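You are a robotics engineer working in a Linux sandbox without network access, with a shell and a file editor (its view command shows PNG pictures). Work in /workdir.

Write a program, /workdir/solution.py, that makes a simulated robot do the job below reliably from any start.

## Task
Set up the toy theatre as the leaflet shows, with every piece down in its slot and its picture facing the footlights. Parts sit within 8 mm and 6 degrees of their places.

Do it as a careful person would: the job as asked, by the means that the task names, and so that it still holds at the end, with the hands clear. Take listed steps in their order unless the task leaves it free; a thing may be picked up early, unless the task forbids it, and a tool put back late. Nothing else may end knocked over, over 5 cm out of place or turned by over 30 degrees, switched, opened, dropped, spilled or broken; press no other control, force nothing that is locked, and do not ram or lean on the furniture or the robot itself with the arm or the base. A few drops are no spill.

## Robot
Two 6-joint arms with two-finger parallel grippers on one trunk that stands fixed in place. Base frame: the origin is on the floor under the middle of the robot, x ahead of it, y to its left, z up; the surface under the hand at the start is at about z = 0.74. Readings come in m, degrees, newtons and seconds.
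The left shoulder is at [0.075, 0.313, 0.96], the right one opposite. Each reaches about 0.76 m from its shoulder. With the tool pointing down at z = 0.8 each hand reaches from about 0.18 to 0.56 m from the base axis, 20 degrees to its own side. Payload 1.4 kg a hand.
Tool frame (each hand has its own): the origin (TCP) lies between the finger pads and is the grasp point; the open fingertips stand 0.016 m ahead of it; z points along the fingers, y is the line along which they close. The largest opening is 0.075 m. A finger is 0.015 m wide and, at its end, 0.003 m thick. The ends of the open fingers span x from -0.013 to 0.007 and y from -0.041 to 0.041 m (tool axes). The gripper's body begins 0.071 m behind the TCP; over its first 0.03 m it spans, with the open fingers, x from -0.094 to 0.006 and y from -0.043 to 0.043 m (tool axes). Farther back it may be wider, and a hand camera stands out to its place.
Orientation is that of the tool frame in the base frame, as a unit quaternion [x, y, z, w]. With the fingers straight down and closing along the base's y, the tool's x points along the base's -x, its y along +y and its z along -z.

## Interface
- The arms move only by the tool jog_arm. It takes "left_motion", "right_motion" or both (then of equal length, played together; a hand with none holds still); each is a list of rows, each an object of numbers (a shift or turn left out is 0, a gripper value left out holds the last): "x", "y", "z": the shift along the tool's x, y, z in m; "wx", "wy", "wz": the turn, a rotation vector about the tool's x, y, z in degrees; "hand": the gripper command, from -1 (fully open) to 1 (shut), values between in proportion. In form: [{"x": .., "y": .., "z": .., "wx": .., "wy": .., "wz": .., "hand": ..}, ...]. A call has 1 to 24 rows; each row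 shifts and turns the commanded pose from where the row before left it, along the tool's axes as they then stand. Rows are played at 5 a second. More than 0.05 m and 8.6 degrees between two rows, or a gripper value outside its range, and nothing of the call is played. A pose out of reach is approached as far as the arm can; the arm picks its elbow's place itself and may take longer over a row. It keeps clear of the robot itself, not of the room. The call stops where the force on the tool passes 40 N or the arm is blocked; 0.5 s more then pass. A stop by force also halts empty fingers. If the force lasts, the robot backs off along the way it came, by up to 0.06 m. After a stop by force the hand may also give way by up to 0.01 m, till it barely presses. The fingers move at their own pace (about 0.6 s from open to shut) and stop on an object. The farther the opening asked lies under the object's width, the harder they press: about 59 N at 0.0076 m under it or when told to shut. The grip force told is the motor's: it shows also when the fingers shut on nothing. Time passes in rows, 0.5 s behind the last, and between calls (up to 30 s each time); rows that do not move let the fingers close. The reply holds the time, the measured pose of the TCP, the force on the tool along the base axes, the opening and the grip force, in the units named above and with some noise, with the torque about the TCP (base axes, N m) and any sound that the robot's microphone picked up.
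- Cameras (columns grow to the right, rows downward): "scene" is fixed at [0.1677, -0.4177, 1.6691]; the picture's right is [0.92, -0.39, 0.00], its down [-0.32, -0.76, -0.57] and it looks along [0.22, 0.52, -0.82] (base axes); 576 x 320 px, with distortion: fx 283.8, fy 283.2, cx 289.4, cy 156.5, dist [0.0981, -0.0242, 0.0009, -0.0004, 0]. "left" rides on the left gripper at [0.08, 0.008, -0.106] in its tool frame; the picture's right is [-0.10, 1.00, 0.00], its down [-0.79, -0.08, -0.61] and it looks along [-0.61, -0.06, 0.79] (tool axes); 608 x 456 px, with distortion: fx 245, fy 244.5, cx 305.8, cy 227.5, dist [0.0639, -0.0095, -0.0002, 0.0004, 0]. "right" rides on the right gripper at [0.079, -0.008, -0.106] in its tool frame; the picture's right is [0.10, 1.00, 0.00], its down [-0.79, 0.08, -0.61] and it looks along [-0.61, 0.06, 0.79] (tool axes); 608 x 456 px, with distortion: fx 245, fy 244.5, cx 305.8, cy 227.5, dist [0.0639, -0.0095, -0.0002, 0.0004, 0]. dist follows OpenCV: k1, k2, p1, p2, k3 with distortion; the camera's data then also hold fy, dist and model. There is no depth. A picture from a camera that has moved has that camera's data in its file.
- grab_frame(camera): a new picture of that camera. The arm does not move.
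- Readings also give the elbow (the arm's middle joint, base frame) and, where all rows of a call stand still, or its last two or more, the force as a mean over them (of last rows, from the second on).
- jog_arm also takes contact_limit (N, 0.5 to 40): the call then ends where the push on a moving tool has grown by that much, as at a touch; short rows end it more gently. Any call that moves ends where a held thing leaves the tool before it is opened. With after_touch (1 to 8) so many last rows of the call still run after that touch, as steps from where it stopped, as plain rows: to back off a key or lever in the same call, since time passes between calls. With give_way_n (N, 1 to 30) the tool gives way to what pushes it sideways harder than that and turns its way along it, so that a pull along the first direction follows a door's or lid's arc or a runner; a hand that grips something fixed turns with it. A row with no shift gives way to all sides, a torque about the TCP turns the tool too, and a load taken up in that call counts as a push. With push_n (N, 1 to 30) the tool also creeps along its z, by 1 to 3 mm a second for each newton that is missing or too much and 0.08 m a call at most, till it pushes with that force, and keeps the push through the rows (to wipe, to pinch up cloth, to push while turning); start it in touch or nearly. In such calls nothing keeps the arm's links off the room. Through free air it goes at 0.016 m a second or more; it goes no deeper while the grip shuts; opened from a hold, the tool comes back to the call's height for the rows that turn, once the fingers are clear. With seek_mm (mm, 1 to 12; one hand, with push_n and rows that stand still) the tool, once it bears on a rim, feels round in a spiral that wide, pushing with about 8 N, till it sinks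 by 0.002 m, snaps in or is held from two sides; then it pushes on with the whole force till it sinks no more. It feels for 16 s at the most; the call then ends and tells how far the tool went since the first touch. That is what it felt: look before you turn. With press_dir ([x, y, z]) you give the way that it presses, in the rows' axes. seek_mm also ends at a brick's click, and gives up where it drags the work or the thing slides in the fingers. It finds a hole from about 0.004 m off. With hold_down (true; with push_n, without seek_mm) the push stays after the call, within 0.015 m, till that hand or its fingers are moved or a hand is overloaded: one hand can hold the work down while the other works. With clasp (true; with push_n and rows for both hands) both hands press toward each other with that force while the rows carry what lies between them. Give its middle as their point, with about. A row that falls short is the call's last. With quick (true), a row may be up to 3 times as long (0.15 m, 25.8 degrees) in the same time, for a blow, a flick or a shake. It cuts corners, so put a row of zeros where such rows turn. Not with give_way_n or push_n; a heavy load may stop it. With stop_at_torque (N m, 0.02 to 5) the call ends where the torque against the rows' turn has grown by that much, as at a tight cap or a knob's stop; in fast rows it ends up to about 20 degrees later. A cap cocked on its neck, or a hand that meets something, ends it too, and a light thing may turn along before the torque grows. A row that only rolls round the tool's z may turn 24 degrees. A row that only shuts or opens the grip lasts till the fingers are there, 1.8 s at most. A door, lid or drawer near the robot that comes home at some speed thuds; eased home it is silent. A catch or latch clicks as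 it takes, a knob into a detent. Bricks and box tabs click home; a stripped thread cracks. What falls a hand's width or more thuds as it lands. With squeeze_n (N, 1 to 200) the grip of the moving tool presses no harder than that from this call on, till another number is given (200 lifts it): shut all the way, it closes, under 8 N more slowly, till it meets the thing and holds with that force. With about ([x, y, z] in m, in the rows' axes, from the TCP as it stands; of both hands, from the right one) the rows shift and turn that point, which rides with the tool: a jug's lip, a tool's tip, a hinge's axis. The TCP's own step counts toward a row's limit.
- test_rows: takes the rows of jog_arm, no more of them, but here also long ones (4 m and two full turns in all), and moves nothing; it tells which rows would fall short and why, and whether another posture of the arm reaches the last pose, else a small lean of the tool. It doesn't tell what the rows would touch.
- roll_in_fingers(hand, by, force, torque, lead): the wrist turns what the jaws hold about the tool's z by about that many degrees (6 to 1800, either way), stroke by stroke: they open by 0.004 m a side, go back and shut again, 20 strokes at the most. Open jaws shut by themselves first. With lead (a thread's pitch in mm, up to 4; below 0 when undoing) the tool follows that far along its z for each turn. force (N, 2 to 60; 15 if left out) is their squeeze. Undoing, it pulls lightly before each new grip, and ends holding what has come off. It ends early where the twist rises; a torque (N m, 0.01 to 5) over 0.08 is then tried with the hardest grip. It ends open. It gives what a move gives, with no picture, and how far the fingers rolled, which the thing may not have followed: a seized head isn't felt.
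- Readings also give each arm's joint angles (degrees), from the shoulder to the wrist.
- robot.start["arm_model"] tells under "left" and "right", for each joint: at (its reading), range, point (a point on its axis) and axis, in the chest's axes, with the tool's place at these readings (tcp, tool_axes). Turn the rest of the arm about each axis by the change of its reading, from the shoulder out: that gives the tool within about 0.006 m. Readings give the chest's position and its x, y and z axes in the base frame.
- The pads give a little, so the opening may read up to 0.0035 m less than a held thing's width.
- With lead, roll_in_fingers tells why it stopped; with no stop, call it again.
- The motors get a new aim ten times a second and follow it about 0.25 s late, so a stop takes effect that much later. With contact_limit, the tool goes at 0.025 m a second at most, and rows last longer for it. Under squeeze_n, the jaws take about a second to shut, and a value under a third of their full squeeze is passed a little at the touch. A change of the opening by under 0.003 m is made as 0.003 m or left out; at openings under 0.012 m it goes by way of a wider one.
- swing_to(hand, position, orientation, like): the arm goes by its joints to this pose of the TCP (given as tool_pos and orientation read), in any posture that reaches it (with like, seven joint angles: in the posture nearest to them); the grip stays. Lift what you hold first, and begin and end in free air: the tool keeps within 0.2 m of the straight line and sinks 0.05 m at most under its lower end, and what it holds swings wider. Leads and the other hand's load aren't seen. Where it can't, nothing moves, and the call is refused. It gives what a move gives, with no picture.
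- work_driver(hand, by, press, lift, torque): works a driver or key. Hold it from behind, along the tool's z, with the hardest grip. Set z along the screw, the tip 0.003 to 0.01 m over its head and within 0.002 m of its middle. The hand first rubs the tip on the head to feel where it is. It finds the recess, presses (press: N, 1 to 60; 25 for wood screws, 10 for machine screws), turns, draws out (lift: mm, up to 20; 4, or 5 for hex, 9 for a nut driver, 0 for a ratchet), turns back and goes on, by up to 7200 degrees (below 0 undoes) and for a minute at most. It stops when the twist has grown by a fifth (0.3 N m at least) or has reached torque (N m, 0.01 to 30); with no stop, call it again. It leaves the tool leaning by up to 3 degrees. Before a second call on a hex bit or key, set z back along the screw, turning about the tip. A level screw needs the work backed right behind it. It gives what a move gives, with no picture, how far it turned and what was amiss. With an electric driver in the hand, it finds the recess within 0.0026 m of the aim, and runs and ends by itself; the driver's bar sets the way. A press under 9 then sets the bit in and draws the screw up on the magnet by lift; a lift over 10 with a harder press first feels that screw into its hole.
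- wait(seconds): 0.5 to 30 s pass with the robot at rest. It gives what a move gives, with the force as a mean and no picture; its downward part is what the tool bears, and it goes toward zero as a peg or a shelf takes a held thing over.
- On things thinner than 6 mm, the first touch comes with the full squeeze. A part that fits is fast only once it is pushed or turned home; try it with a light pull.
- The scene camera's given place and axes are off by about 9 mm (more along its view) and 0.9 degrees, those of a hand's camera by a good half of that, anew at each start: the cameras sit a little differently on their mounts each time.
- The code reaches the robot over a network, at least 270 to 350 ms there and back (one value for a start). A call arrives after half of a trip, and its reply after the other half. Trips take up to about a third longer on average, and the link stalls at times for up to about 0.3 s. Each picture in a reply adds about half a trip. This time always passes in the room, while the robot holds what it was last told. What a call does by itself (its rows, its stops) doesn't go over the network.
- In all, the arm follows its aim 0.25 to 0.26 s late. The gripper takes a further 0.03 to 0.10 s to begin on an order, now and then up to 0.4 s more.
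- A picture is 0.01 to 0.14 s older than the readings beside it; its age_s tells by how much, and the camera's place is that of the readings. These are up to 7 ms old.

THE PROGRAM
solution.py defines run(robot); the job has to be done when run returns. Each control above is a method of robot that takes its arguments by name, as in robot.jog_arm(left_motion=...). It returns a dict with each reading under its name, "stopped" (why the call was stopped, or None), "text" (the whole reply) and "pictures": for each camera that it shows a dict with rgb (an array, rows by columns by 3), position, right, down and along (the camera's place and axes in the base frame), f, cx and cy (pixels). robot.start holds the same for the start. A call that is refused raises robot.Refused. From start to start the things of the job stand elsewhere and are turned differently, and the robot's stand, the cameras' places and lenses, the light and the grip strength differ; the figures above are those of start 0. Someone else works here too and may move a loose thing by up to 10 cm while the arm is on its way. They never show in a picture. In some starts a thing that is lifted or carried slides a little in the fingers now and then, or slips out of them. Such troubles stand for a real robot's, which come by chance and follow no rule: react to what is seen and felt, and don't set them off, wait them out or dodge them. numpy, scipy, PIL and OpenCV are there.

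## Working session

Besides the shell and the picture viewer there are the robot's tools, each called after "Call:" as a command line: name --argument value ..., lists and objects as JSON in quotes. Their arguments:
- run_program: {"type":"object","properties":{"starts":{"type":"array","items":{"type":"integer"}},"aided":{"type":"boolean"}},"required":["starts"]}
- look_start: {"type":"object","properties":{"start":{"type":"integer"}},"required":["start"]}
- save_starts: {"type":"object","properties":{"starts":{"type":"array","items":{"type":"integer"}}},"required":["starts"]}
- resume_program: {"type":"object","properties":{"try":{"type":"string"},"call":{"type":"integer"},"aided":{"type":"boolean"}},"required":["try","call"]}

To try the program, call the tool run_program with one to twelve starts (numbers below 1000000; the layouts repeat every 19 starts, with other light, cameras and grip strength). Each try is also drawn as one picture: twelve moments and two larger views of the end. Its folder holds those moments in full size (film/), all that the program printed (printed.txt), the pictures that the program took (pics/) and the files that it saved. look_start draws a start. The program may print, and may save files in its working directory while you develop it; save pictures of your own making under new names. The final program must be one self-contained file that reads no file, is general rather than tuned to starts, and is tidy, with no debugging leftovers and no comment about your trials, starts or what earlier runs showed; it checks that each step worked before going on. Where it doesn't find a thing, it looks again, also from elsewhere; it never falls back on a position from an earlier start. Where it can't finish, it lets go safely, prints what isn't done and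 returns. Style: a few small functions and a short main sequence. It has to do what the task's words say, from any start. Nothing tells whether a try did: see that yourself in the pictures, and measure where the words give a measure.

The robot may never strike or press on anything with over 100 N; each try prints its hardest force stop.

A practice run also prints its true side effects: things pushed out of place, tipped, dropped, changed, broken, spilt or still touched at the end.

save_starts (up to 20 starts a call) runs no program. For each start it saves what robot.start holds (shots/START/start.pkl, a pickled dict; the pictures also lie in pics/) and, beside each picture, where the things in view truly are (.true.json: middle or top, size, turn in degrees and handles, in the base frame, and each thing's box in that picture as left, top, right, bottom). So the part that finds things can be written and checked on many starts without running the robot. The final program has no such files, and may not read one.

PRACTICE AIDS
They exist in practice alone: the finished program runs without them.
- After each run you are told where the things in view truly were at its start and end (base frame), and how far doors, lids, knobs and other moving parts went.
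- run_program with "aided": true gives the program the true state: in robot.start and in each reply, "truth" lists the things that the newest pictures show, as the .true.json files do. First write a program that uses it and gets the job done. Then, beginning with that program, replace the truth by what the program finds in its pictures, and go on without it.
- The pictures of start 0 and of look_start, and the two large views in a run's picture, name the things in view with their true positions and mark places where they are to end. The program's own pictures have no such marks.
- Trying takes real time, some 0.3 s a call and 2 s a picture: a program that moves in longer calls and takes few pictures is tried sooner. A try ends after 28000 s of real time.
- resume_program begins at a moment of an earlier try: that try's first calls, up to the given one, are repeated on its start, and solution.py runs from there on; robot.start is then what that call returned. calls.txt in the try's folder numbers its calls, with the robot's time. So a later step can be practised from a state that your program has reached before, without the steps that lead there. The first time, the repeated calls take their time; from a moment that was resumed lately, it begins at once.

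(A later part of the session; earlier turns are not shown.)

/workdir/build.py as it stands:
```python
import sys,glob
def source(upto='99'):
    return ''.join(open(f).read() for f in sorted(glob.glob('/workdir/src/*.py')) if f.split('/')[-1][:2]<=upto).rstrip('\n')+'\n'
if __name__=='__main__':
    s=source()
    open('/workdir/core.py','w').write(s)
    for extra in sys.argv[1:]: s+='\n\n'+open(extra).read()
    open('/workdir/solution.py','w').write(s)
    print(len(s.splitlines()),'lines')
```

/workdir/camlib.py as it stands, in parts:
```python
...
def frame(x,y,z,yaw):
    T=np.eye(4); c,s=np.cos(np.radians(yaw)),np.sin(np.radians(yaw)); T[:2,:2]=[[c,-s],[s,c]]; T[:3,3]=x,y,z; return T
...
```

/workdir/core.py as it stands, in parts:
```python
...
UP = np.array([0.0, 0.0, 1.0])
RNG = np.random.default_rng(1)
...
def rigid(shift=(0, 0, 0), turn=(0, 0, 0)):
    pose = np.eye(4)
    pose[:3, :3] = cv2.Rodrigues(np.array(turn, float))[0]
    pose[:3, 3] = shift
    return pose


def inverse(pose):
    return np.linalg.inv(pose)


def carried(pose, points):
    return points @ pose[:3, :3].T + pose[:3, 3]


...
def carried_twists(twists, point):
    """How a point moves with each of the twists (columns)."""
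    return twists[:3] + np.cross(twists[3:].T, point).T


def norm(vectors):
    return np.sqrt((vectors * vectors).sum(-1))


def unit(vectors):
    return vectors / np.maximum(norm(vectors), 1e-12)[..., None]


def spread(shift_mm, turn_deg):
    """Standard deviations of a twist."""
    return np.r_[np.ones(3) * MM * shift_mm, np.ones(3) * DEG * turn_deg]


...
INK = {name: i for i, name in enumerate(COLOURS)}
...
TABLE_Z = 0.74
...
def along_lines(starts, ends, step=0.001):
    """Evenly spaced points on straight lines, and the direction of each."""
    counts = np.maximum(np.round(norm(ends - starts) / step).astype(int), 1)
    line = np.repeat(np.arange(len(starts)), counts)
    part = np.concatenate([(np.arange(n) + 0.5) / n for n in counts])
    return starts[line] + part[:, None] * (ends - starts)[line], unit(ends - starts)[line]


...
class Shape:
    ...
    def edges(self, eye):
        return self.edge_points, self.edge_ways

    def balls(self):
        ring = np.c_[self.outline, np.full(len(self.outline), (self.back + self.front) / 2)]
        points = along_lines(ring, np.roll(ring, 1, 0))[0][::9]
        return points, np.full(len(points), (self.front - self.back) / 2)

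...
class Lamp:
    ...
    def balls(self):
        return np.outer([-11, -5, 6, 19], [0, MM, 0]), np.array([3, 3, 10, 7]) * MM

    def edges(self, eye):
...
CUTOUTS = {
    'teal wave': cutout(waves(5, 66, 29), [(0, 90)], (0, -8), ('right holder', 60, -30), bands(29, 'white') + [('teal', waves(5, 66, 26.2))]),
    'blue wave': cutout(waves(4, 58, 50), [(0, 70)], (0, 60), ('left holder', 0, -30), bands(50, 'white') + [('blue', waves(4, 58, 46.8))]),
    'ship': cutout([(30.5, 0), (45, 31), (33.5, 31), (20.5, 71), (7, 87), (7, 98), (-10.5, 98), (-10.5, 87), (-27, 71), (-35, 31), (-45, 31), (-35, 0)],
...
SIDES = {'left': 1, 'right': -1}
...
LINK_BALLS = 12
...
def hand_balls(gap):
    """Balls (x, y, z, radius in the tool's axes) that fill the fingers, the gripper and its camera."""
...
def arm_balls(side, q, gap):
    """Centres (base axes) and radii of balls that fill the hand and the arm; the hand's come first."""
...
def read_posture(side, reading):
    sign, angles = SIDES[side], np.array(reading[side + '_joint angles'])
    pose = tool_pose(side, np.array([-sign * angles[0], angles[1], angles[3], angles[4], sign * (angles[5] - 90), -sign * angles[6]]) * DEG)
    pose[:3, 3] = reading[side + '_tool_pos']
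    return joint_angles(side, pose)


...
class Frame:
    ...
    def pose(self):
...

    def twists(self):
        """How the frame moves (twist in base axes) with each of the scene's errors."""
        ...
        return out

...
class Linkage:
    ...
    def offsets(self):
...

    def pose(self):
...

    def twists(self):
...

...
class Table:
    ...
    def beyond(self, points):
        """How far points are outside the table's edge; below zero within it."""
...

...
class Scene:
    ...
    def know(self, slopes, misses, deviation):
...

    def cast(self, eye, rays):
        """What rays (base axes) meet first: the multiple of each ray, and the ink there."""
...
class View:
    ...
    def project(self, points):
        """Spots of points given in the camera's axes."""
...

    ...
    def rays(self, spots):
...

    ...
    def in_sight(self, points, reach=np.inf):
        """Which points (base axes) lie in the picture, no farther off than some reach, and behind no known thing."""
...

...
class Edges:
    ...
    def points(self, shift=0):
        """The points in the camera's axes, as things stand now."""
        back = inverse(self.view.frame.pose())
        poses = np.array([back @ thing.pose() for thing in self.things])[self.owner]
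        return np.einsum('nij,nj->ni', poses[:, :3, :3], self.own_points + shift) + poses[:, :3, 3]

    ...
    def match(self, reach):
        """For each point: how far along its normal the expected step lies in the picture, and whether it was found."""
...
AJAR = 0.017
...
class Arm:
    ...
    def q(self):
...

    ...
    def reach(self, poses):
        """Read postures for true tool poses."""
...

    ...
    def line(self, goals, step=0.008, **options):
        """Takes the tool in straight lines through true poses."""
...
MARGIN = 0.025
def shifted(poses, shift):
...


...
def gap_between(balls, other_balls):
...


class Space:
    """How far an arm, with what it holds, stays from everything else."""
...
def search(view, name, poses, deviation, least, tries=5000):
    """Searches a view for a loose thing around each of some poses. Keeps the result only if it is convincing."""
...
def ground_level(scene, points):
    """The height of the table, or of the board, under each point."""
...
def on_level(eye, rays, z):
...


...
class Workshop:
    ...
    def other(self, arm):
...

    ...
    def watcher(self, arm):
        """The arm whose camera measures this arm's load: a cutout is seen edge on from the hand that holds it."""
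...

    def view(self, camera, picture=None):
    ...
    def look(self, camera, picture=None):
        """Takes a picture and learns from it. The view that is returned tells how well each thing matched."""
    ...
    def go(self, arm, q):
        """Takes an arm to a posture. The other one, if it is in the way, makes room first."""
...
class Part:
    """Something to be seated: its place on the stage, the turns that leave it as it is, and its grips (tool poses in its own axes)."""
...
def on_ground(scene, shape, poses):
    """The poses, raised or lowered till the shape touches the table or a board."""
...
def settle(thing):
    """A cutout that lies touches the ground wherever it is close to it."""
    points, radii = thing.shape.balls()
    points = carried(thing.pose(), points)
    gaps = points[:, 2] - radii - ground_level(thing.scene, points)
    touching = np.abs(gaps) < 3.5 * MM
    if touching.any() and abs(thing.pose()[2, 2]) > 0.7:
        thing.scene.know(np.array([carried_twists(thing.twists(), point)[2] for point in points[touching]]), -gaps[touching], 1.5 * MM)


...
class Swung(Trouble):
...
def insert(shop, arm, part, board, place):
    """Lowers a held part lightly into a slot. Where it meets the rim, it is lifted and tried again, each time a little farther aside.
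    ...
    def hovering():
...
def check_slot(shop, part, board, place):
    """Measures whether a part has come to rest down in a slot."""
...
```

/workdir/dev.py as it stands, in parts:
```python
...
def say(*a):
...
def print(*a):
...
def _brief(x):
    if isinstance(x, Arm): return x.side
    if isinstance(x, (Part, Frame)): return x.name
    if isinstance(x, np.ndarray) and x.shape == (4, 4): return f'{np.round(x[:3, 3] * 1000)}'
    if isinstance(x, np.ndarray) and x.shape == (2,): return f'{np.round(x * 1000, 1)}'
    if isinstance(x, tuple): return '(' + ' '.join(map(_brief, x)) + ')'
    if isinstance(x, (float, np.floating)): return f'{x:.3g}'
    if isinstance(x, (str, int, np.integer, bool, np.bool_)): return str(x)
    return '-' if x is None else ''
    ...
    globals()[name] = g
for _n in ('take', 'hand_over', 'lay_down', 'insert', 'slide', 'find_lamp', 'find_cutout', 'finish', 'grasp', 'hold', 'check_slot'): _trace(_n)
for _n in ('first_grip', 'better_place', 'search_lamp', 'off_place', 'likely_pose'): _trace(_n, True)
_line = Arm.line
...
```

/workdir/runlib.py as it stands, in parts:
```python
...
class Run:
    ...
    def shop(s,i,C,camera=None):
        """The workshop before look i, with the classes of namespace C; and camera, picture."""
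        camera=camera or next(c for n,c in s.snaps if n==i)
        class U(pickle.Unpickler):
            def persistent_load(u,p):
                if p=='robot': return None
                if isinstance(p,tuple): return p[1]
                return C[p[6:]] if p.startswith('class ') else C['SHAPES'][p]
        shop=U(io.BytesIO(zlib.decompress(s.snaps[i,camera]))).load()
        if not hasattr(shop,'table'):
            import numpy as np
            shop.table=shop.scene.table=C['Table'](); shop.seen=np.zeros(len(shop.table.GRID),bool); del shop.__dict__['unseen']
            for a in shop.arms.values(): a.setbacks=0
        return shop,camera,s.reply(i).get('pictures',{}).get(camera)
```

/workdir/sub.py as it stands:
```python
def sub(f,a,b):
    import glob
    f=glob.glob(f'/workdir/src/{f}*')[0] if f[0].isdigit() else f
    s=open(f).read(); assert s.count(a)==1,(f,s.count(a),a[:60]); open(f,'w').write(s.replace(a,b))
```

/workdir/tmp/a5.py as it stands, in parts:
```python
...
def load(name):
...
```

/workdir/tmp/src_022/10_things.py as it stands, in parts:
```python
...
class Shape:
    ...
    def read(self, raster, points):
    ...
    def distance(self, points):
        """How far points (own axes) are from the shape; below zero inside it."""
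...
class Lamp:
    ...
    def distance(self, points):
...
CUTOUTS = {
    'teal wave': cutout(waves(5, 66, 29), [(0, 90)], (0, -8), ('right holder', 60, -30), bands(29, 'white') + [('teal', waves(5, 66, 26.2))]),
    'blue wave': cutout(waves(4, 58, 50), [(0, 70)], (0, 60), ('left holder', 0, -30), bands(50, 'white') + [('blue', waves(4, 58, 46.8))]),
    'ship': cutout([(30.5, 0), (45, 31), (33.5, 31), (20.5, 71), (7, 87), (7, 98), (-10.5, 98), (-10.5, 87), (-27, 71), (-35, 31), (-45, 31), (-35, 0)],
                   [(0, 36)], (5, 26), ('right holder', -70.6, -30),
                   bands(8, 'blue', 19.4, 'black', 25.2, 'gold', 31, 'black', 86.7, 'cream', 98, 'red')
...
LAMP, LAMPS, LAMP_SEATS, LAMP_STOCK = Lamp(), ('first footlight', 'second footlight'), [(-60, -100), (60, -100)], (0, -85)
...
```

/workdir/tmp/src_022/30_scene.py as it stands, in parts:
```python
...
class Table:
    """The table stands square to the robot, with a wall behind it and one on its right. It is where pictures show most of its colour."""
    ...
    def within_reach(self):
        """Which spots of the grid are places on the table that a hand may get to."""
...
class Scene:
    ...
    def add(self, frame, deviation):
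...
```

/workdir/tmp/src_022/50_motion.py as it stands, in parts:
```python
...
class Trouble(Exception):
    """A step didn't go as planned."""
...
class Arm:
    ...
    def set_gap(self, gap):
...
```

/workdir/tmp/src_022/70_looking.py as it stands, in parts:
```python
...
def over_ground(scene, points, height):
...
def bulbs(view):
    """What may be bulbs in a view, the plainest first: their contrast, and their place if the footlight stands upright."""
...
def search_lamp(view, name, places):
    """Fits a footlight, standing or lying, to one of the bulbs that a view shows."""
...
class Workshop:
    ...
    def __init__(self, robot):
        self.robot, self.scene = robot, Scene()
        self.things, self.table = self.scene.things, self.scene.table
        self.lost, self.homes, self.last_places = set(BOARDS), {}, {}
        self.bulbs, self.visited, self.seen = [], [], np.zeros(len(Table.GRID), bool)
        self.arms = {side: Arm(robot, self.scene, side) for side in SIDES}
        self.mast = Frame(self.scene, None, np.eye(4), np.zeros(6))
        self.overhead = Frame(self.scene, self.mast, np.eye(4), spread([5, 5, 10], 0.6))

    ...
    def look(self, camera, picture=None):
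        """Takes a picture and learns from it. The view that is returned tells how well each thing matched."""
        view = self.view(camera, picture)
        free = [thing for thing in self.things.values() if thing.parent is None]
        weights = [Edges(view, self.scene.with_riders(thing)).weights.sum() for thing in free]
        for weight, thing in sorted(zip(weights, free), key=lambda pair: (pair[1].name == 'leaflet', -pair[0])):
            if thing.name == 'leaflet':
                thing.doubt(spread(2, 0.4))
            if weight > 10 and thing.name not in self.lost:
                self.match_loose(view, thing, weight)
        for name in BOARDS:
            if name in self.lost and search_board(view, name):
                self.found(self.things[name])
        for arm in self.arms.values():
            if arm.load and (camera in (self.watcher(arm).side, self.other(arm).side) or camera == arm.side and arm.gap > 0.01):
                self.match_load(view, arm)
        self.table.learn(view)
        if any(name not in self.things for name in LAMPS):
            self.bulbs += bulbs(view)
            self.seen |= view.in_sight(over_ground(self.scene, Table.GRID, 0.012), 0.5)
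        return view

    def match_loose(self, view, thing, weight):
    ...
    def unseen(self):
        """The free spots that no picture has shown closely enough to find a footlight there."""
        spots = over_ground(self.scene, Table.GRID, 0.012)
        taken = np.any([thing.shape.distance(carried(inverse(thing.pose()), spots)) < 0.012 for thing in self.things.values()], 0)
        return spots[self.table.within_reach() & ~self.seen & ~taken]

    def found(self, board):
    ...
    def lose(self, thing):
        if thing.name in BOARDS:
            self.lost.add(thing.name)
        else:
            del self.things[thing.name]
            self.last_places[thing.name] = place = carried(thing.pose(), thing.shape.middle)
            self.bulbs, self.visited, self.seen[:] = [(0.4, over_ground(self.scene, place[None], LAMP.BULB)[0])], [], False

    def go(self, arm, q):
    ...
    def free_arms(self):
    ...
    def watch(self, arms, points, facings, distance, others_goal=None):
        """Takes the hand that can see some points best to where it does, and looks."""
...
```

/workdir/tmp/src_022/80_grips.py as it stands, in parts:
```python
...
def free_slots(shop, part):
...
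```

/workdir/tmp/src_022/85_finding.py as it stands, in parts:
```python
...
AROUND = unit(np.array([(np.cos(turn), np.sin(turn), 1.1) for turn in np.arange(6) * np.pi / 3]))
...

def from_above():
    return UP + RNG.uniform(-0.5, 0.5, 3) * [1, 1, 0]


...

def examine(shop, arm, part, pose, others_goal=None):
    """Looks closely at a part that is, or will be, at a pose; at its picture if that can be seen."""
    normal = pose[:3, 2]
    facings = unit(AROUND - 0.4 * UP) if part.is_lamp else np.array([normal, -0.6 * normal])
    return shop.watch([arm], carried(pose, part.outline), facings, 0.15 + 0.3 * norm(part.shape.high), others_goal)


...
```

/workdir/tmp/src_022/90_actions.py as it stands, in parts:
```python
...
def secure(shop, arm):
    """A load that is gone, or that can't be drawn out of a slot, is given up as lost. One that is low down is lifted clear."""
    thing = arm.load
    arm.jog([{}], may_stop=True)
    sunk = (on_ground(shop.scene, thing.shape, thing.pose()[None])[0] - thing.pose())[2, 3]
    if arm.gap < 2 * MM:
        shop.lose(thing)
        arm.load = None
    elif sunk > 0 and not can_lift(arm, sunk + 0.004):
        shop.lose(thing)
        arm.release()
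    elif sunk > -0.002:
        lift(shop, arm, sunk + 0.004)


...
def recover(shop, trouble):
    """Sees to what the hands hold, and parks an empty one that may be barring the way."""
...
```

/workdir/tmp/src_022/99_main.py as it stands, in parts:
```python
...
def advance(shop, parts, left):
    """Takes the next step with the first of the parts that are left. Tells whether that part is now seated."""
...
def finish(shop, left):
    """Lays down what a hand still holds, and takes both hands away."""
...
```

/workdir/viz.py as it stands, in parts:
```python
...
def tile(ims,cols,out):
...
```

```bash
cd /workdir && cat > tmp/taps2.py <<'E'
import sys,glob,re,numpy as np
MM=1e-3
TAPS=[np.sqrt(max(n-1,0))*np.array([np.sin(2.4*n),np.cos(2.4*n)]) for n in range(10)]
hist={}
for d in sorted(glob.glob('runs/0*_start*')):
    if int(d[5:8])<18 or d[5:8]=='021': continue
    cur=None
    for l in open(d+'/dev.txt'):
        m=re.match(r'\[(\d+) \d+s\] +(\S+) +(.*)',l)
        if not m: continue
        n,k,rest=int(m[1]),m[2],m[3]
        if k=='INSERT': cur=dict(name=rest.split()[1][:5],taps=[],last=None)
        if cur and k=='off_place':
            mm=re.search(r'-> \(\[(.*?)\] (\S+)\)',l); v=np.array(list(map(float,mm[1].split()))); h=float(mm[2])
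            depth=.014 if cur['name'] in('first','secon') else .022
            if h>depth-.0016 and cur['last']!=n: cur['taps'].append(v); cur['last']=n
        if cur and k in('CHECK_SLOT','PRINT'):
            t=cur['taps']; hist[len(t)]=hist.get(len(t),0)+1
            if len(t)>=3: print(d[5:],cur['name'],k[:2],' '.join(f'({x[0]:.0f},{x[1]:.0f})' for x in t))
            cur=None
print(sorted(hist.items()))
E
python3 tmp/taps2.py
cat > tmp/aa.py <<'E'
import sys,glob,re,pickle; sys.path.insert(0,'/workdir')
from core import *
for d in sorted(glob.glob('/workdir/runs/0[12]*_start*')):
    try: L=pickle.load(open(d+'/log.pkl','rb'))
    except: continue
    for i,(n,kw,r) in enumerate(L):
        if 'meet the other' in r.get('text',''):
            B=[arm_balls(s,read_posture(s,r),r[s+'_finger_gap']) for s in SIDES]
            D=cdist(B[0][0],B[1][0])-B[0][1][:,None]-B[1][1]; a,b=np.unravel_index(D.argmin(),D.shape); H=len(hand_balls(0))
            print(d[14:],i,list(kw)[0][:5],round(D.min()*1000),a-H,b-H)
E
python3 tmp/aa.py
```

```text
019_start38 castl CH (-2,4) (-2,3) (-2,1)
023_start48 castl PR (2,7) (3,7) (3,6) (5,8) (4,5) (3,6) (7,5) (-0,3) (6,8) (3,-0)
[(0, 361), (1, 21), (2, 6), (3, 1), (10, 1)]
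015_start30 352 right 19 -21 2
020_start41 375 left_ 11 2 8
021_start11 286 right 44 7 1
022_start45 503 left_ 22 1 6
022_start45 508 left_ 1 -11 1
023_start48 460 right -7 10 1
023_start51 294 left_ 8 -9 6
023_start51 300 left_ 4 -55 0
023_start51 330 left_ 14 -53 2
```

```bash
cd /workdir && python3 - <<'E'
from sub import sub
sub('90','''    shop.go(arm, arm.reach(hovering()))
    for count, aside in enumerate(TAPS):
''','''    shop.go(arm, arm.reach(hovering()))
    for count, spot in enumerate(TAPS):
        aside = spot - drift
''')
sub('90','''    thing, watcher = arm.load, shop.watcher(arm)
    turn =''','''    thing, watcher, drift = arm.load, shop.watcher(arm), np.zeros(2)
    turn =''')
sub('90','''                return check_slot(shop, part, board, place)
        arm.line(raised''','''                return check_slot(shop, part, board, place)
        drift = np.clip(drift + 0.5 * (mouth - spot), -0.008, 0.008)
        arm.line(raised''')
sub('20','''LINK_BALLS = 12
''','''LINK_BALLS, LINK_ROOM = 12, 0.015
''')
sub('50','''    def balls(self, q=None, gap=None):
        centres, radii = arm_balls(self.side, (self.q if q is None else q) + self.link.offsets(), self.gap if gap is None else gap)
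        return carried(self.link.foot.pose(), centres), radii
''','''    def balls(self, q=None, gap=None, link_room=0):
        centres, radii = arm_balls(self.side, (self.q if q is None else q) + self.link.offsets(), self.gap if gap is None else gap)
        radii[-LINK_BALLS:] += link_room
        return carried(self.link.foot.pose(), centres), radii
''')
sub('60','''Space(other).balls(np.array([other.q] if also is None else [other.q, also]))''','''Space(other).balls(np.array([other.q] if also is None else [other.q, also]), LINK_ROOM)''')
sub('60','''    def balls(self, q):
        centres, radii = self.arm.balls(q, self.gap)''','''    def balls(self, q, link_room=0):
        centres, radii = self.arm.balls(q, self.gap, link_room)''')
sub('80','''        (mine, radii), theirs = giver.balls(postures[0][:, i]), taker.balls(postures[1][:, i], width + AJAR)
        radii = radii + 0.015 * (np.arange(len(radii)) >= len(radii) - LINK_BALLS)
        if gap_between((mine.reshape(-1, 3), np.tile(radii, 2)), (theirs[0].reshape(-1, 3), np.tile(theirs[1], 2))) > 0.002:
''','''        both = giver.balls(postures[0][:, i], None, LINK_ROOM), taker.balls(postures[1][:, i], width + AJAR)
        if gap_between(*((centres.reshape(-1, 3), np.tile(radii, 2)) for centres, radii in both)) > 0.002:
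''')
sub('70','''gap_between(Space(arm).balls(q[None]), other.balls()) < 1.2 * MARGIN''','''gap_between(Space(arm).balls(q[None]), other.balls(link_room=LINK_ROOM)) < 1.2 * MARGIN''')
E
python3 build.py dev.py
cat > tmp/e1.py <<'E'
import sys; sys.path.insert(0,'/workdir')
import core; from core import *
from runlib import Run
import time
def novel(view):
    spots=np.stack(np.meshgrid(*(np.arange(0,s,2) for s in view.size)),-1)
    depth,ink=(x.reshape(spots.shape[:2]) for x in view.frame.scene.cast(view.frame.pose()[:3,3],view.rays(spots)))
    bare=sum(cv2.erode(np.uint8(ink==INK[k]),np.ones((3,3))) for k in ('table','pine','oak','pine_side','ply'))
    bare=cv2.resize(bare,tuple(view.size),interpolation=cv2.INTER_NEAREST)*view.clear
    T=view.tones*np.float32([1,1.5,1.0])
    fine=cv2.GaussianBlur(T,(0,0),.8)
    gx,gy=(cv2.Sobel(fine,cv2.CV_32F,*o,scale=1/8) for o in((1,0),(0,1)))
    coarse=cv2.GaussianBlur(T,(0,0),3)
    cx,cy=(cv2.Sobel(coarse,cv2.CV_32F,*o,scale=1/8) for o in((1,0),(0,1)))
    m=np.sqrt((gx**2+gy**2).sum(2)); c=np.sqrt((cx**2+cy**2).sum(2))
    return bare,m,c
out=[]
for s,i in [(9,144),(30,199),(32,38),(9,136),(11,35),(9,43),(9,47),(13,222),(32,171)]:
    r=Run(f'/workdir/runs/021_start{s}'); i=min((n for n,c in r.snaps if c!='scene'),key=lambda n:abs(n+1-i))
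    shop,cam,pic=r.shop(i,vars(core)); v=shop.look(cam,pic); t=time.time(); bare,m,c=novel(v); print(s,i,round(time.time()-t,2),np.percentile(m[bare>0],[50,90,99]))
    im=np.uint8(np.clip(v.rgb,0,255))[...,::-1]*(.5+.5*bare[...,None]); e=np.clip((m-c-.008)/.03,0,1)*bare
    im=im*(1-e[...,None])+e[...,None]*[255,0,0]; out.append(np.uint8(im[:330]))
cv2.imwrite('/workdir/tmp/m.jpg',np.vstack([np.hstack(out[k:k+3]) for k in (0,3,6)]))
E
python3 tmp/e1.py
```

```text
2454 lines
9 144 0.1 [0.01084035 0.02007492 0.15936169]
30 197 0.09 [0.01083061 0.02161229 0.11570001]
32 36 0.09 [0.00641483 0.01542936 0.06319749]
9 134 0.09 [0.00699185 0.01315209 0.02836449]
11 33 0.09 [0.0054836  0.01938693 0.16824421]
9 42 0.09 [0.00722132 0.02162067 0.07572311]
9 48 0.1 [0.00484802 0.00991635 0.08469415]
13 222 0.1 [0.00748642 0.0160163  0.04666161]
32 171 0.09 [0.0064249  0.03356191 0.22694089]
```

View /workdir/tmp/m.jpg

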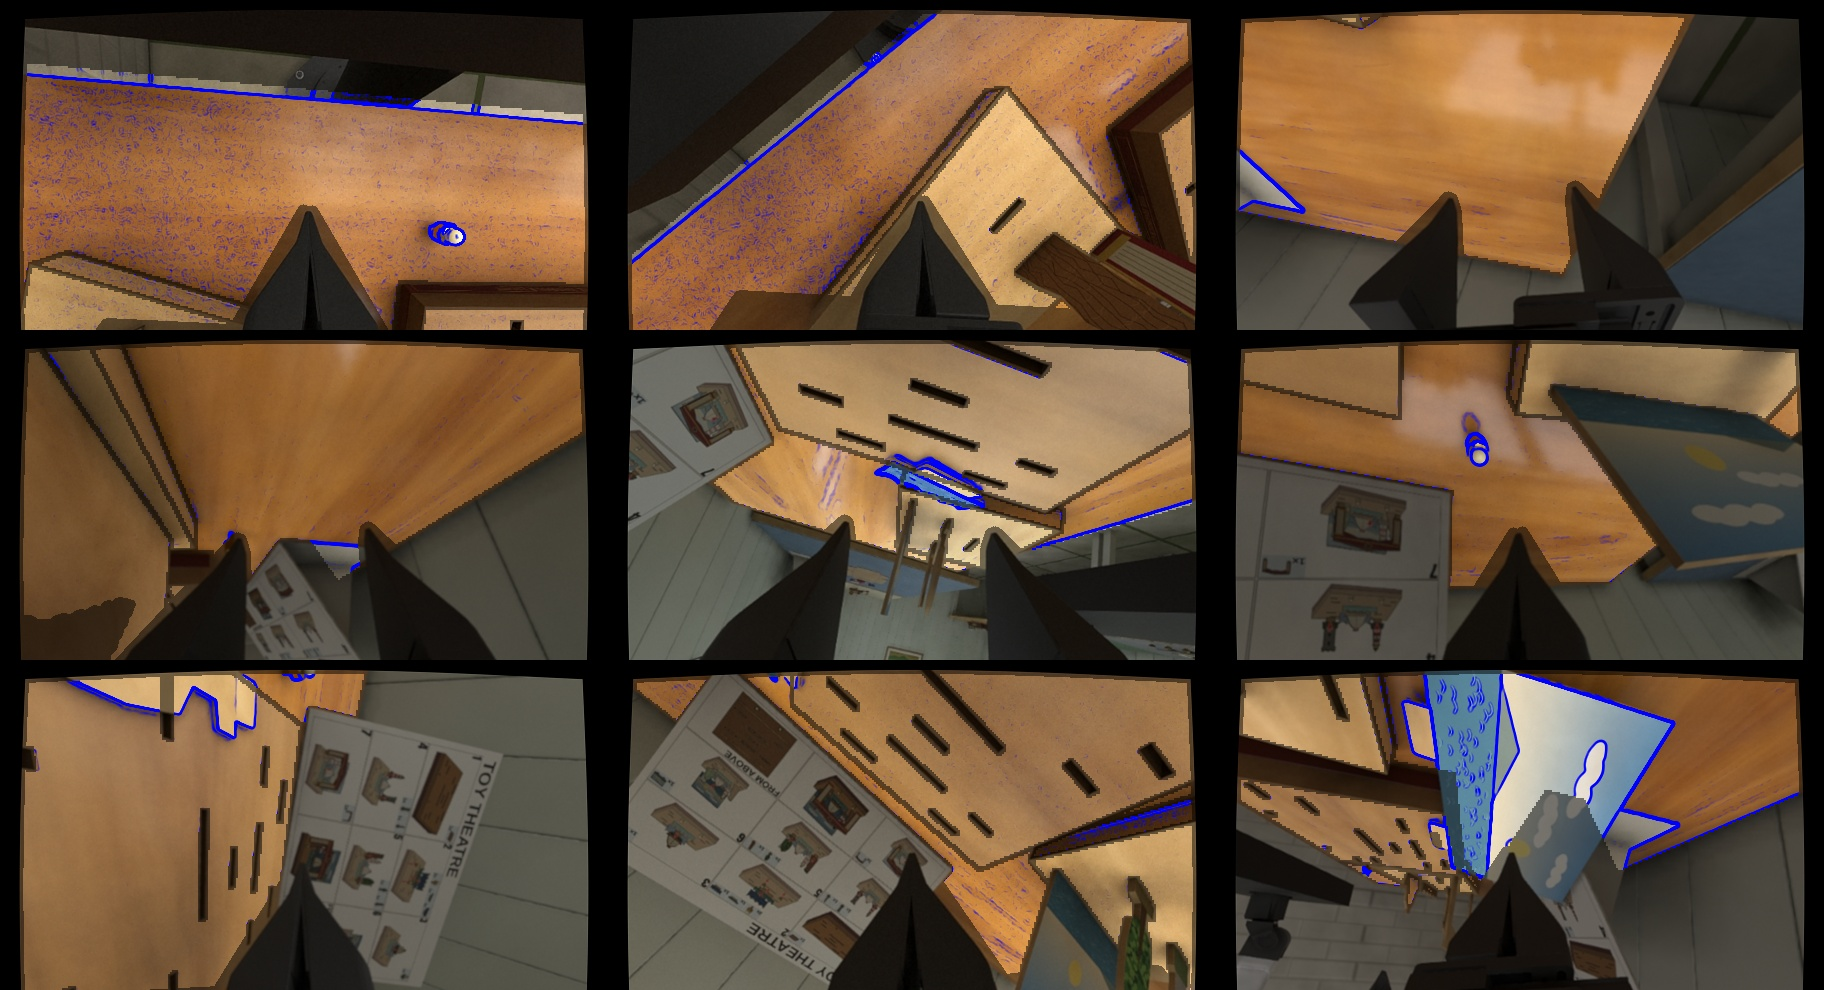

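```bash
cd /workdir && cat > src/84_fallen.py <<'E'


# ---------------------------------------------------------------- where a fallen cutout may lie

def placed(poses, points):
    """Points as each of many poses carries them."""
    return points @ np.swapaxes(poses[:, :3, :3], 1, 2) + poses[:, None, :3, 3]


def over_ground_by(scene, shape, poses):
    """For each pose of a shape, how far it could sink before it touches the table or a board."""
    points, radii = shape.balls()
    points = placed(poses, points)
    return (points[..., 2] - radii - ground_level(scene, points)).min(1)


class Clues:
    """The sharp edges that a view shows where the known things would leave bare wood."""
    HEADINGS = 8

    def __init__(self, view):
        self.view, self.camera = view, view.frame.pose()
        rays = view.rays(np.stack(np.meshgrid(*map(np.arange, view.size)), -1))
        depth, ink = view.frame.scene.cast(self.camera[:3, 3], rays)
        ink[view.frame.scene.table.beyond(self.camera[:3, 3] + depth[:, None] * rays) > -0.03] = INK['unknown']
        ink = ink.reshape(view.clear.shape)
        bare = view.clear * sum(cv2.erode(np.uint8(ink == INK[name]), np.ones((7, 7))) for name in ('table', 'pine', 'pine_side', 'oak'))
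        self.depth = np.float32(depth * bare.ravel())
        fine, coarse = (np.array([cv2.Sobel(cv2.GaussianBlur(view.tones, (0, 0), blur), cv2.CV_32F, *order, scale=1 / 8)
                                  for order in ((1, 0), (0, 1))]) for blur in (0.9, 3))
        sharpness = norm(np.hypot(*fine)) - norm(np.hypot(*coarse))
        found = (sharpness > 0.008 + 1.5 * np.median(norm(np.hypot(*fine))[view.clear > 0])) & (bare > 0)
        heading = np.angle(((fine[0] + 1j * fine[1]) ** 2).sum(2)) / 2 + np.pi / 2
        self.spots, self.headings = np.argwhere(found)[:, ::-1], heading[found]
        self.away = np.ravel([cv2.distanceTransform(np.uint8(~found | (np.abs(np.sin(heading - angle)) > 0.4)), cv2.DIST_L2, 3)
                              for angle in np.arange(self.HEADINGS) * np.pi / self.HEADINGS])

    def evidence(self, poses, points, ways, slack):
        """For each pose of an outline, how much of it runs along these edges, give or take some slack, and how much doesn't."""
        poses = np.float32(inverse(self.camera) @ poses)
        local, ahead = placed(poses, points), placed(poses, points + ways * MM)
        spots, depth = self.view.project(local), local[..., 2].clip(0.01)
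        course, cells = self.view.project(ahead) - spots, self.view.cells(spots)
        layers = np.round(np.arctan2(course[..., 1], course[..., 0]) * self.HEADINGS / np.pi).astype(np.int32) % self.HEADINGS
        away = self.away[layers * len(self.depth) + cells] / (1 + slack * self.view.focal[0] / depth)
        weights = (depth > 0.03) * (depth < self.depth[cells] + 0.01) * np.minimum(norm(course), 0.6) / 0.6
        return (weights * (1.5 / (1 + away ** 2) - 0.5)).mean(1)

    def guesses(self, shape, points, ways, count):
        """Poses of a cutout that lies or leans, each with some point of its outline along one of these edges."""
        edge, own = RNG.integers(len(self.spots), size=count), RNG.integers(len(points), size=count)
        rays = self.view.rays(self.spots[edge])
        across = np.cross(rays, self.view.rays(self.spots[edge] + np.c_[np.cos(self.headings[edge]), np.sin(self.headings[edge])]))
        normals = unit(UP + RNG.standard_normal((count, 3)) * RNG.choice([0, 0.3, 1, 3], (count, 1))) * RNG.choice([-1, 1], (count, 1))
        along = unit(np.cross(normals, across)) * RNG.choice([-1, 1], (count, 1))
        poses = np.tile(np.eye(4), (count, 1, 1))
        own_axes = np.stack([ways, np.cross(UP, ways), UP + 0 * ways], 1)[own]
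        poses[:, :3, :3] = np.stack([along, np.cross(normals, along), normals], 2) @ own_axes
        poses[:, :3, 3] = on_level(self.camera[:3, 3], rays, TABLE_Z + 0.04) - np.einsum('nij,nj->ni', poses[:, :3, :3], points[own])
        for _ in range(2):
            poses[:, :3, 3] -= rays * (over_ground_by(self.view.frame.scene, shape, poses) / np.minimum(rays[:, 2], -0.1))[:, None]
        return poses


def likely_poses(shop, part, clues, former):
    """The poses of a lost cutout that explain the clues best, with their scores; from former poses, and guesses in the newest view."""
    def score(poses, slack):
        middles = placed(poses, shape.middle[None])[:, 0]
        floating = over_ground_by(shop.scene, shape, poses) / 0.04
        prior = -0.2 * norm(middles - shop.last_places[part.name]) - floating ** 2 - 10 * np.maximum(shop.table.beyond(middles), 0)
        return prior + sum(clue.evidence(poses, points, ways, slack) for clue in clues)

    def best(poses, scores, count):
        order = np.argsort(-scores)[:count]
        return poses[order], scores[order]

    shape, ring = part.shape, np.c_[part.shape.outline, np.zeros(len(part.shape.outline))]
    points, ways = along_lines(ring, np.roll(ring, 1, 0))
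    points, ways, pool = np.float32(points[::len(points) // 64]), np.float32(ways[::len(points) // 64]), [former]
    for _ in range(16 * (len(clues[-1].spots) > 0)):
        guesses = clues[-1].guesses(shape, points, ways, 5000)
        pool.append(best(guesses, clues[-1].evidence(guesses, points, ways, 0.005), 20)[0])
    poses = np.vstack(pool)
    for size in np.geomspace(1, 0.1, 30):
        steps = RNG.standard_normal((len(poses), 10, 6)) * spread(8, 10) * size * RNG.uniform(size=(len(poses), 10, 1)) * (np.arange(10) > 0)[:, None]
        tries = np.repeat(poses @ rigid(shape.middle), 10, 0)
        tries[:, :3, :3] = Rotation.from_rotvec(steps[..., 3:].reshape(-1, 3)).as_matrix() @ tries[:, :3, :3]
        tries = shifted(tries, steps[..., :3].reshape(-1, 3)) @ rigid(-shape.middle)
        options = score(tries, 0.002 + 0.006 * size).reshape(-1, 10)
        poses, scores = best(tries[10 * np.arange(len(poses)) + options.argmax(1)], options.max(1), max(40, int(0.92 * len(poses))))
    return poses, scores


def settle(thing):
    """A cutout that lies touches the ground wherever it is close to it."""
    points, radii = thing.shape.balls()
    points = carried(thing.pose(), points)
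    gaps = points[:, 2] - radii - ground_level(thing.scene, points)
    touching = np.abs(gaps) < 3.5 * MM
    if touching.any() and abs(thing.pose()[2, 2]) > 0.7:
        thing.scene.know(np.array([carried_twists(thing.twists(), point)[2] for point in points[touching]]), -gaps[touching], 1.5 * MM)
E
python3 build.py dev.py
cat > tmp/e2.py <<'E'
import sys; sys.path.insert(0,'/workdir')
import core; from core import *
from runlib import Run
import time
cases={'a':(30,'teal wave',27,169,(421,-505,770)),'b':(30,'ship',187,330,(246,81,779)),'c':(11,'castle',87,220,(386,193,793)),'d':(32,'cliff',27,151,(283,-201,742)),
'e':(9,'teal wave',124,273,(432,-293,774)),'f':(9,'tree',26,60,None),'g':(11,'blue wave',26,40,None),'h':(13,'ship',217,232,None),'i':(32,'sky',166,171,(526,135,795)),'j':(32,'arch',186,200,(513,-300,802)),'k':(9,'arch',286,295,None)}
out=[]
for key in sys.argv[1]:
    s,name,a,b,true=cases[key]; r=Run(f'/workdir/runs/021_start{s}'); part=Part(name,(0,0)); todo=[]
    for (i,c) in r.snaps:
        if a<=i<=b:
            shop,cam,pic=r.shop(i,vars(core),c)
            if name in shop.things: true=true or tuple(carried(shop.things[name].pose(),part.shape.middle)*1000); continue
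            todo.append((shop,cam,pic,i))
    seen=[]
    for shop,cam,pic,i in todo:
        v=shop.view(cam,pic); P=np.array(true)/1000+np.array([[x,y,.005] for x in(-.03,0,.03) for y in (-.03,0,.03)])
        if v.in_sight(P,.55).mean()>.4: seen.append((shop,cam,pic,i))
    print(key,name,'true',np.round(true),'views',len(todo),'seen in',len(seen))
    for shop,cam,pic,i in seen[:int(sys.argv[2])]:
        v=shop.look(cam,pic); t=time.process_time(); cl=Clues(v); t1=time.process_time()-t
        poses,sc=likely_poses(shop,part,[cl],rigid(shop.last_places[name])[None]); m=carried(poses[0],part.shape.middle)*1000
        print('  ',i,cam,len(cl.spots),np.round(m),'off',round(norm(m-true)),'n',np.round(poses[0][:3,2],2),round(sc[0],2),f'cpu {t1:.1f} {time.process_time()-t:.1f}')
        im=np.uint8(np.clip(v.rgb,0,255))[...,::-1].copy(); im[cl.spots[:,1],cl.spots[:,0]]=(255,0,0)
        cv2.polylines(im,[np.int32(v.spots(carried(poses[0],np.c_[part.shape.outline,0*part.shape.outline[:,0]])))],True,(0,255,0),1); cv2.putText(im,f'{key}{i} {sc[0]:.2f}',(5,20),0,.7,(0,255,255),2); out.append(im[:300])
while len(out)%3: out.append(0*out[0])
cv2.imwrite('/workdir/tmp/m.jpg',np.vstack([np.hstack(out[k:k+3]) for k in range(0,min(len(out),15),3)]))
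E
python3 tmp/e2.py abcdefghijk 2
```

```text
2469 lines
a teal wave true [ 421 -505  770] views 63 seen in 2
   83 right 192 [ 251. -175.  807.] off 373 n [-0.39  0.75 -0.53] 0.38 cpu 0.9 2.5
   121 right 179 [ 410. -472.  798.] off 44 n [0.93 0.37 0.04] 0.46 cpu 0.9 2.5
b ship true [246  81 779] views 63 seen in 8
   199 right 943 [ 238. -337.  784.] off 418 n [-0.8  -0.23 -0.56] 0.8 cpu 0.9 2.5
   204 left 960 [226.  87. 781.] off 21 n [-0.92  0.01  0.39] 0.69 cpu 0.8 2.5
c castle true [386 193 793] views 63 seen in 0
d cliff true [ 283 -201  742] views 63 seen in 0
e teal wave true [ 432 -293  774] views 63 seen in 4
   167 left 353 [ 389. -231.  803.] off 82 n [-0.24  0.44 -0.87] 0.69 cpu 0.9 2.6
   186 right 923 [ 370. -245.  804.] off 84 n [-0.26  0.43 -0.87] 0.74 cpu 0.9 2.6Traceback (most recent call last):
  File "/workdir/tmp/e2.py", line 17, in <module>
    v=shop.view(cam,pic); P=np.array(true)/1000+np.array([[x,y,.005] for x in(-.03,0,.03) for y in (-.03,0,.03)])
                            ~~~~~~~~~~~~~~^~~~~
TypeError: unsupported operand type(s) for /: 'NoneType' and 'int'
```

View /workdir/tmp/m.jpg

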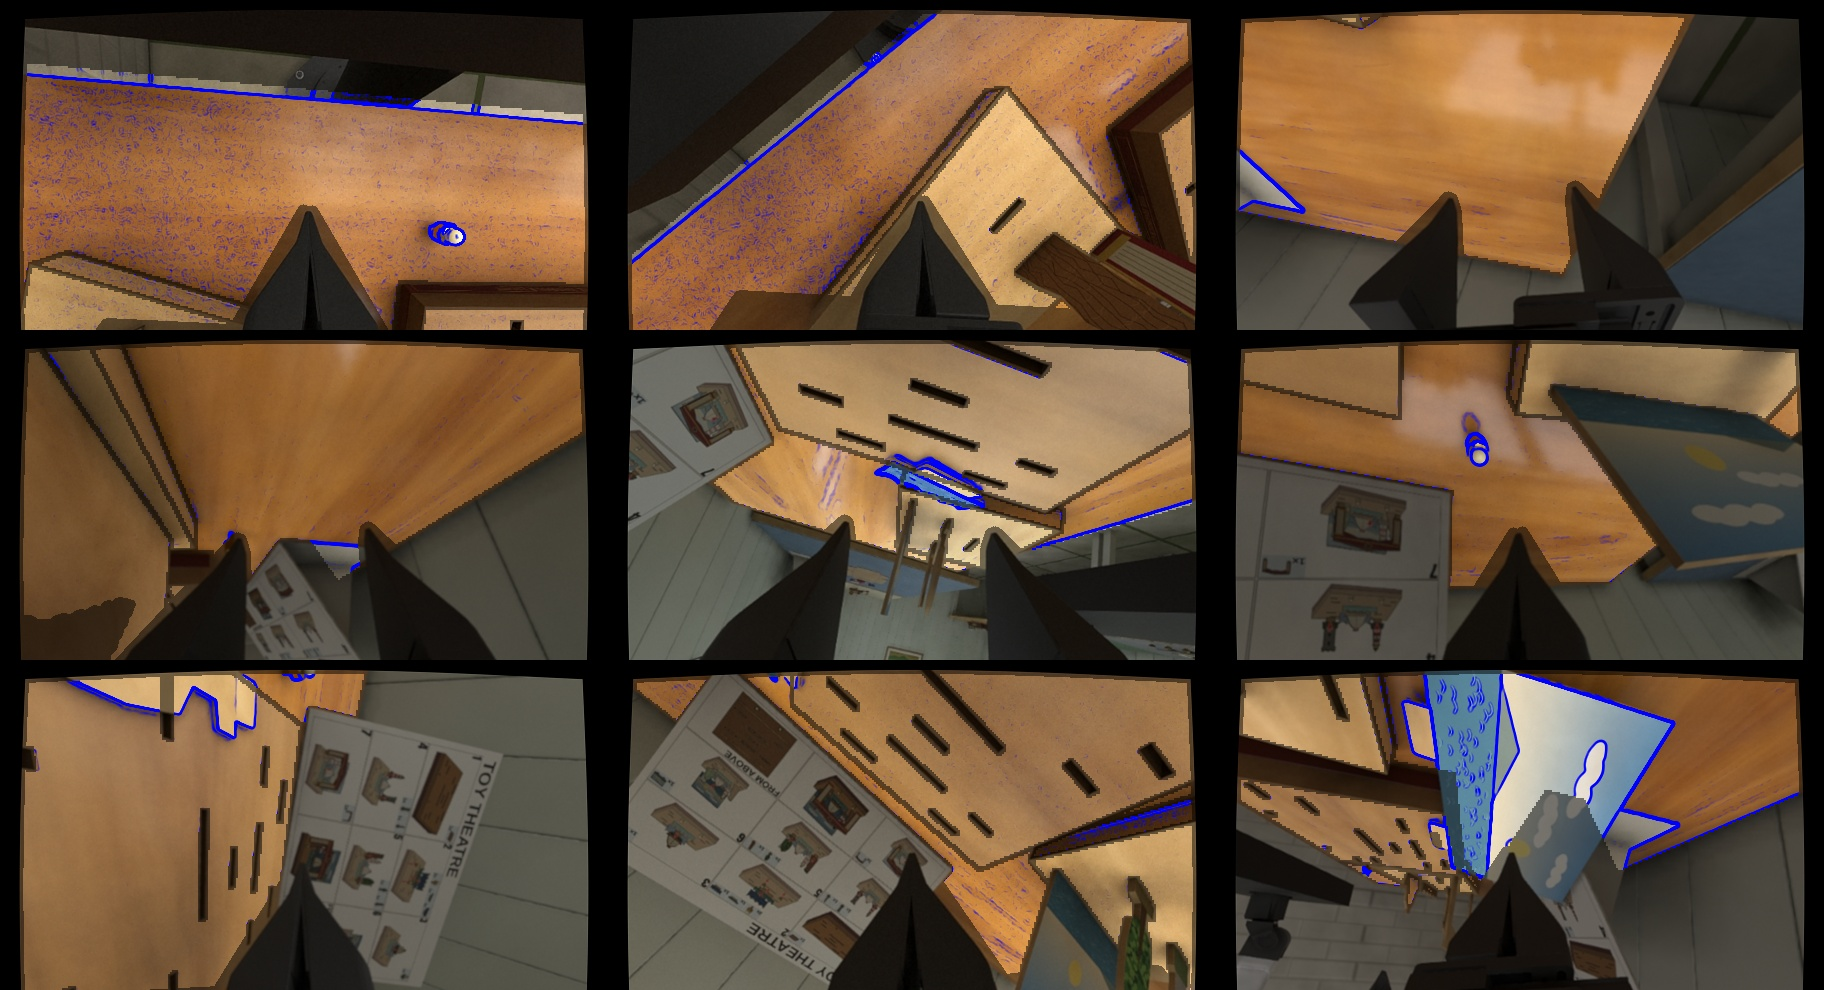

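```bash
cd /workdir && python3 - <<'E'
from sub import sub
sub('84','''        return (weights * (1.5 / (1 + away ** 2) - 0.5)).mean(1)
''','''        facing = np.abs((unit(poses[:, :3, 3]) * poses[:, :3, 2]).sum(1))
        return (weights * (1.5 / (1 + away ** 2) - 0.5)).mean(1) * np.minimum(2 * facing, 1)
''')
sub('84','''        prior = -0.2 * norm(middles - shop.last_places[part.name]) - floating ** 2 - 10 * np.maximum(shop.table.beyond(middles), 0)
''','''        prior = -0.3 * norm(middles - shop.last_places[part.name]) - floating ** 2 - 10 * np.maximum(shop.table.beyond(middles), 0)
        prior -= 0.3 * sum(np.exp(-(norm(middles - place) / 0.08) ** 2) for place in shop.visited)
''')
sub('70','''np.zeros(len(Table.GRID), bool)''','''np.zeros(len(Table.GRID))''')
sub('70','''        if any(name not in self.things for name in LAMPS):
            self.bulbs += bulbs(view)
            self.seen |= view.in_sight(over_ground(self.scene, Table.GRID, 0.012), 0.5)
''','''        if any(name not in self.things for name in LAMPS):
            self.bulbs += bulbs(view)
        if any(name not in self.things for name in (*LAMPS, *CUTOUTS)):
            self.seen += view.in_sight(over_ground(self.scene, Table.GRID, 0.012), 0.5)
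''')
sub('70','''        """The free spots that no picture has shown closely enough to find a footlight there."""
        spots = over_ground(self.scene, Table.GRID, 0.012)
        taken = np.any([thing.shape.distance(carried(inverse(thing.pose()), spots)) < 0.012 for thing in self.things.values()], 0)
        return spots[self.table.within_reach() & ~self.seen & ~taken]
''','''        """The free spots of the table's grid that no picture has shown closely enough to find a thing there."""
        spots = over_ground(self.scene, Table.GRID, 0.012)
        taken = np.any([thing.shape.distance(carried(inverse(thing.pose()), spots)) < 0.012 for thing in self.things.values()], 0)
        return np.flatnonzero(self.table.within_reach() & (self.seen < 1) & ~taken)
''')
sub('70',"[], False\n","[], 0\n")
s=open('src/85_finding.py').read()
a,b=s.index('def from_above'),s.index('def examine')
s=s[:a]+'''def explore(shop, name):
    """Looks at spots that no picture has shown, first around a lost thing's last place. Those that stay hidden are given up in time."""
    if not len(shop.unseen()):
        shop.seen[:], shop.visited = 0, shop.visited[::2]
    spots = shop.unseen()
    away = norm(Table.GRID[spots] - shop.last_places[name]) if name in shop.last_places else 0
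    spots = spots[np.argsort(away + RNG.uniform(0, 0.15, len(spots)))[:40]]
    shop.seen[spots] += 0.4
    return shop.watch(shop.free_arms(), over_ground(shop.scene, Table.GRID[spots], 0.012), AROUND, 0.35)


def find_lamp(shop, part):
    """Takes a close look at whatever may be a bulb, and then at the parts of the table that no picture has shown."""
    def promise(contrast, place):
        return contrast * 0.6 ** sum(norm(place[:2] - other[:2]) < 0.035 for other in shop.visited)

    def is_new(place):
        return all(norm(place[:2] - shop.things[name].pose()[:2, 3]) > 0.035 for name in LAMPS if name in shop.things)

    for _ in range(20):
        options = [(promise(contrast, place), place) for contrast, place in shop.bulbs if is_new(place)]
        worth, place = max(options, key=lambda option: option[0], default=(0, None))
        if worth > (0.25 if len(shop.unseen()) >= 10 else 0.15):
            view = shop.watch(shop.free_arms(), place + np.array([[0, 0, 0], [0, 0, -0.015]]), RNG.permutation(AROUND)[:3], 0.17)
            places = [place] + [bulb for _, bulb in bulbs(view) if norm(bulb - place) < 0.06][:4]
            shop.visited.append(place)
        else:
            view = explore(shop, part.name)
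            places = [bulb for _, bulb in bulbs(view) if is_new(bulb)][:3]
        if search_lamp(view, part.name, places):
            return
    raise Trouble(f'the {part.name} was not found')


def find_cutout(shop, part):
    """Looks for a lost cutout in the slots close by, then wherever the clues so far put it, and else at what hasn't been seen yet."""
    def look_at(pose):
        shop.visited.append(carried(pose, part.shape.middle))
        facings = unit(np.array([pose[:3, 2], -pose[:3, 2]]) + RNG.uniform(-0.5, 0.5, 3))
        return shop.watch(shop.free_arms(), carried(pose, part.outline), facings, 0.2 + 0.3 * norm(part.shape.high))

    slots = [board.pose() @ place for board, place in free_slots(shop, part)]
    slots = [pose for pose in slots if norm(carried(pose, part.shape.middle) - shop.last_places[part.name]) < 0.11]
    clues, poses, scores = [Clues(shop.look('scene'))], np.array(slots + [rigid(shop.last_places[part.name])]), [len(slots)]
    for _ in range(12):
        view = look_at(poses[0]) if scores[0] > 0.25 else explore(shop, part.name)
        clues.append(Clues(view))
        poses, scores = likely_poses(shop, part, clues, poses)
        sides = [poses[0], poses[0] @ rigid(turn=(0, np.pi, 0))] if scores[0] > 0.9 else []
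        if search(view, part.name, sides + slots, spread([5, 5, 3], 3), 15):
            return settle(shop.things[part.name])
    raise Trouble(f'the {part.name} was not found')


'''+s[b:]
open('src/85_finding.py','w').write(s)
sub('90','''    sunk = (on_ground(shop.scene, thing.shape, thing.pose()[None])[0] - thing.pose())[2, 3]
''','''    sunk = -over_ground_by(shop.scene, thing.shape, thing.pose()[None])[0]
''')
sub('84','''    for _ in range(16 * (len(clues[-1].spots) > 0)):
        guesses = clues[-1].guesses(shape, points, ways, 5000)
        pool.append(best(guesses, clues[-1].evidence(guesses, points, ways, 0.005), 20)[0])
''','''    for clue in clues[-2:] * 8:
        if len(clue.spots):
            guesses = clue.guesses(shape, points, ways, 5000)
            pool.append(best(guesses, clue.evidence(guesses, points, ways, 0.005), 20)[0])
''')
sub('dev.py',"'likely_pose')","'likely_poses')")
sub('dev.py',"""    if isinstance(x, tuple): return""","""    if isinstance(x, np.ndarray) and x.ndim == 3: return f'{np.round(x[0, :3, 3] * 1000)} n{np.round(x[0, :3, 2], 2)}'
    if isinstance(x, np.ndarray) and x.shape == (40,): return f'{x[0]:.2f}'
    if isinstance(x, tuple): return""")
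sub('dev.py',"'find_cutout', 'finish'","'find_cutout', 'explore', 'finish'")
sub('runlib.py',"        return shop,camera","        shop.seen=shop.seen.astype(float)\n        return shop,camera")
E
grep -n "on_ground\|from_above\|Backdrop" src/* oracle.py | head
cat > tmp/drop.py <<'E'
import re as _re
_SETS = [['teal wave', 'ship', 'lighthouse'], ['blue wave', 'castle', 'tree'], ['cliff', 'sky', 'arch'], ['lighthouse', 'tree', 'sky'], ['castle', 'teal wave', 'arch'], ['ship', 'blue wave', 'cliff']]
_DROPPED, _DR = set(), np.random.default_rng()
_follow2 = Arm.follow
def _dropping(self, postures, free=True, **k):
    import sys
    if self.load and self.load.name not in _DROPPED and sys._getframe(1).f_code.co_name == 'travel':
        _DROPPED.add(self.load.name); n = max(1, int(len(postures) * _DR.uniform(0.1, 0.9)))
        _follow2(self, postures[:n], free, **k)
        say('DROP', self.load.name, carried(self.load.pose(), self.load.shape.middle) * 1000)
        self.set_gap(0.03); self.set_gap(0); raise Trouble('dropped on purpose')
    _follow2(self, postures, free, **k)
Arm.follow = _dropping
def work_through(shop, parts, left):
    m = _re.search(r'start(\d+)', os.getcwd()); k = int(m[1]) if m else int(abs(shop.robot.start['left_tool_pos'][0]) * 1e4)
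    chosen = [p for n in _SETS[k % 6] for p in parts if p.name == n]; builtins.print([p.name for p in chosen])
    known = parts
    for i, p in enumerate(chosen):
        fails = 0
        for _ in range(12):
            try:
                if advance(shop, known, chosen[i:]): print(p.name, 'seated'); break
            except Trouble as trouble:
                print(f'{p.name}: {trouble}'); recover(shop, trouble); fails += 'not found' in str(trouble) or 'cannot be reached' in str(trouble)
                if fails == 2: print(p.name, 'GIVEN UP'); finish(shop, [p]); known = [q for q in known if q is not p]; break
        if p.name not in shop.things: break
    return chosen[:1]
E
python3 build.py dev.py tmp/drop.py; grep -n "find_lamp\|find_cutout\|unseen" oracle.py | cut -c1-160
```

```text
2508 lines
```

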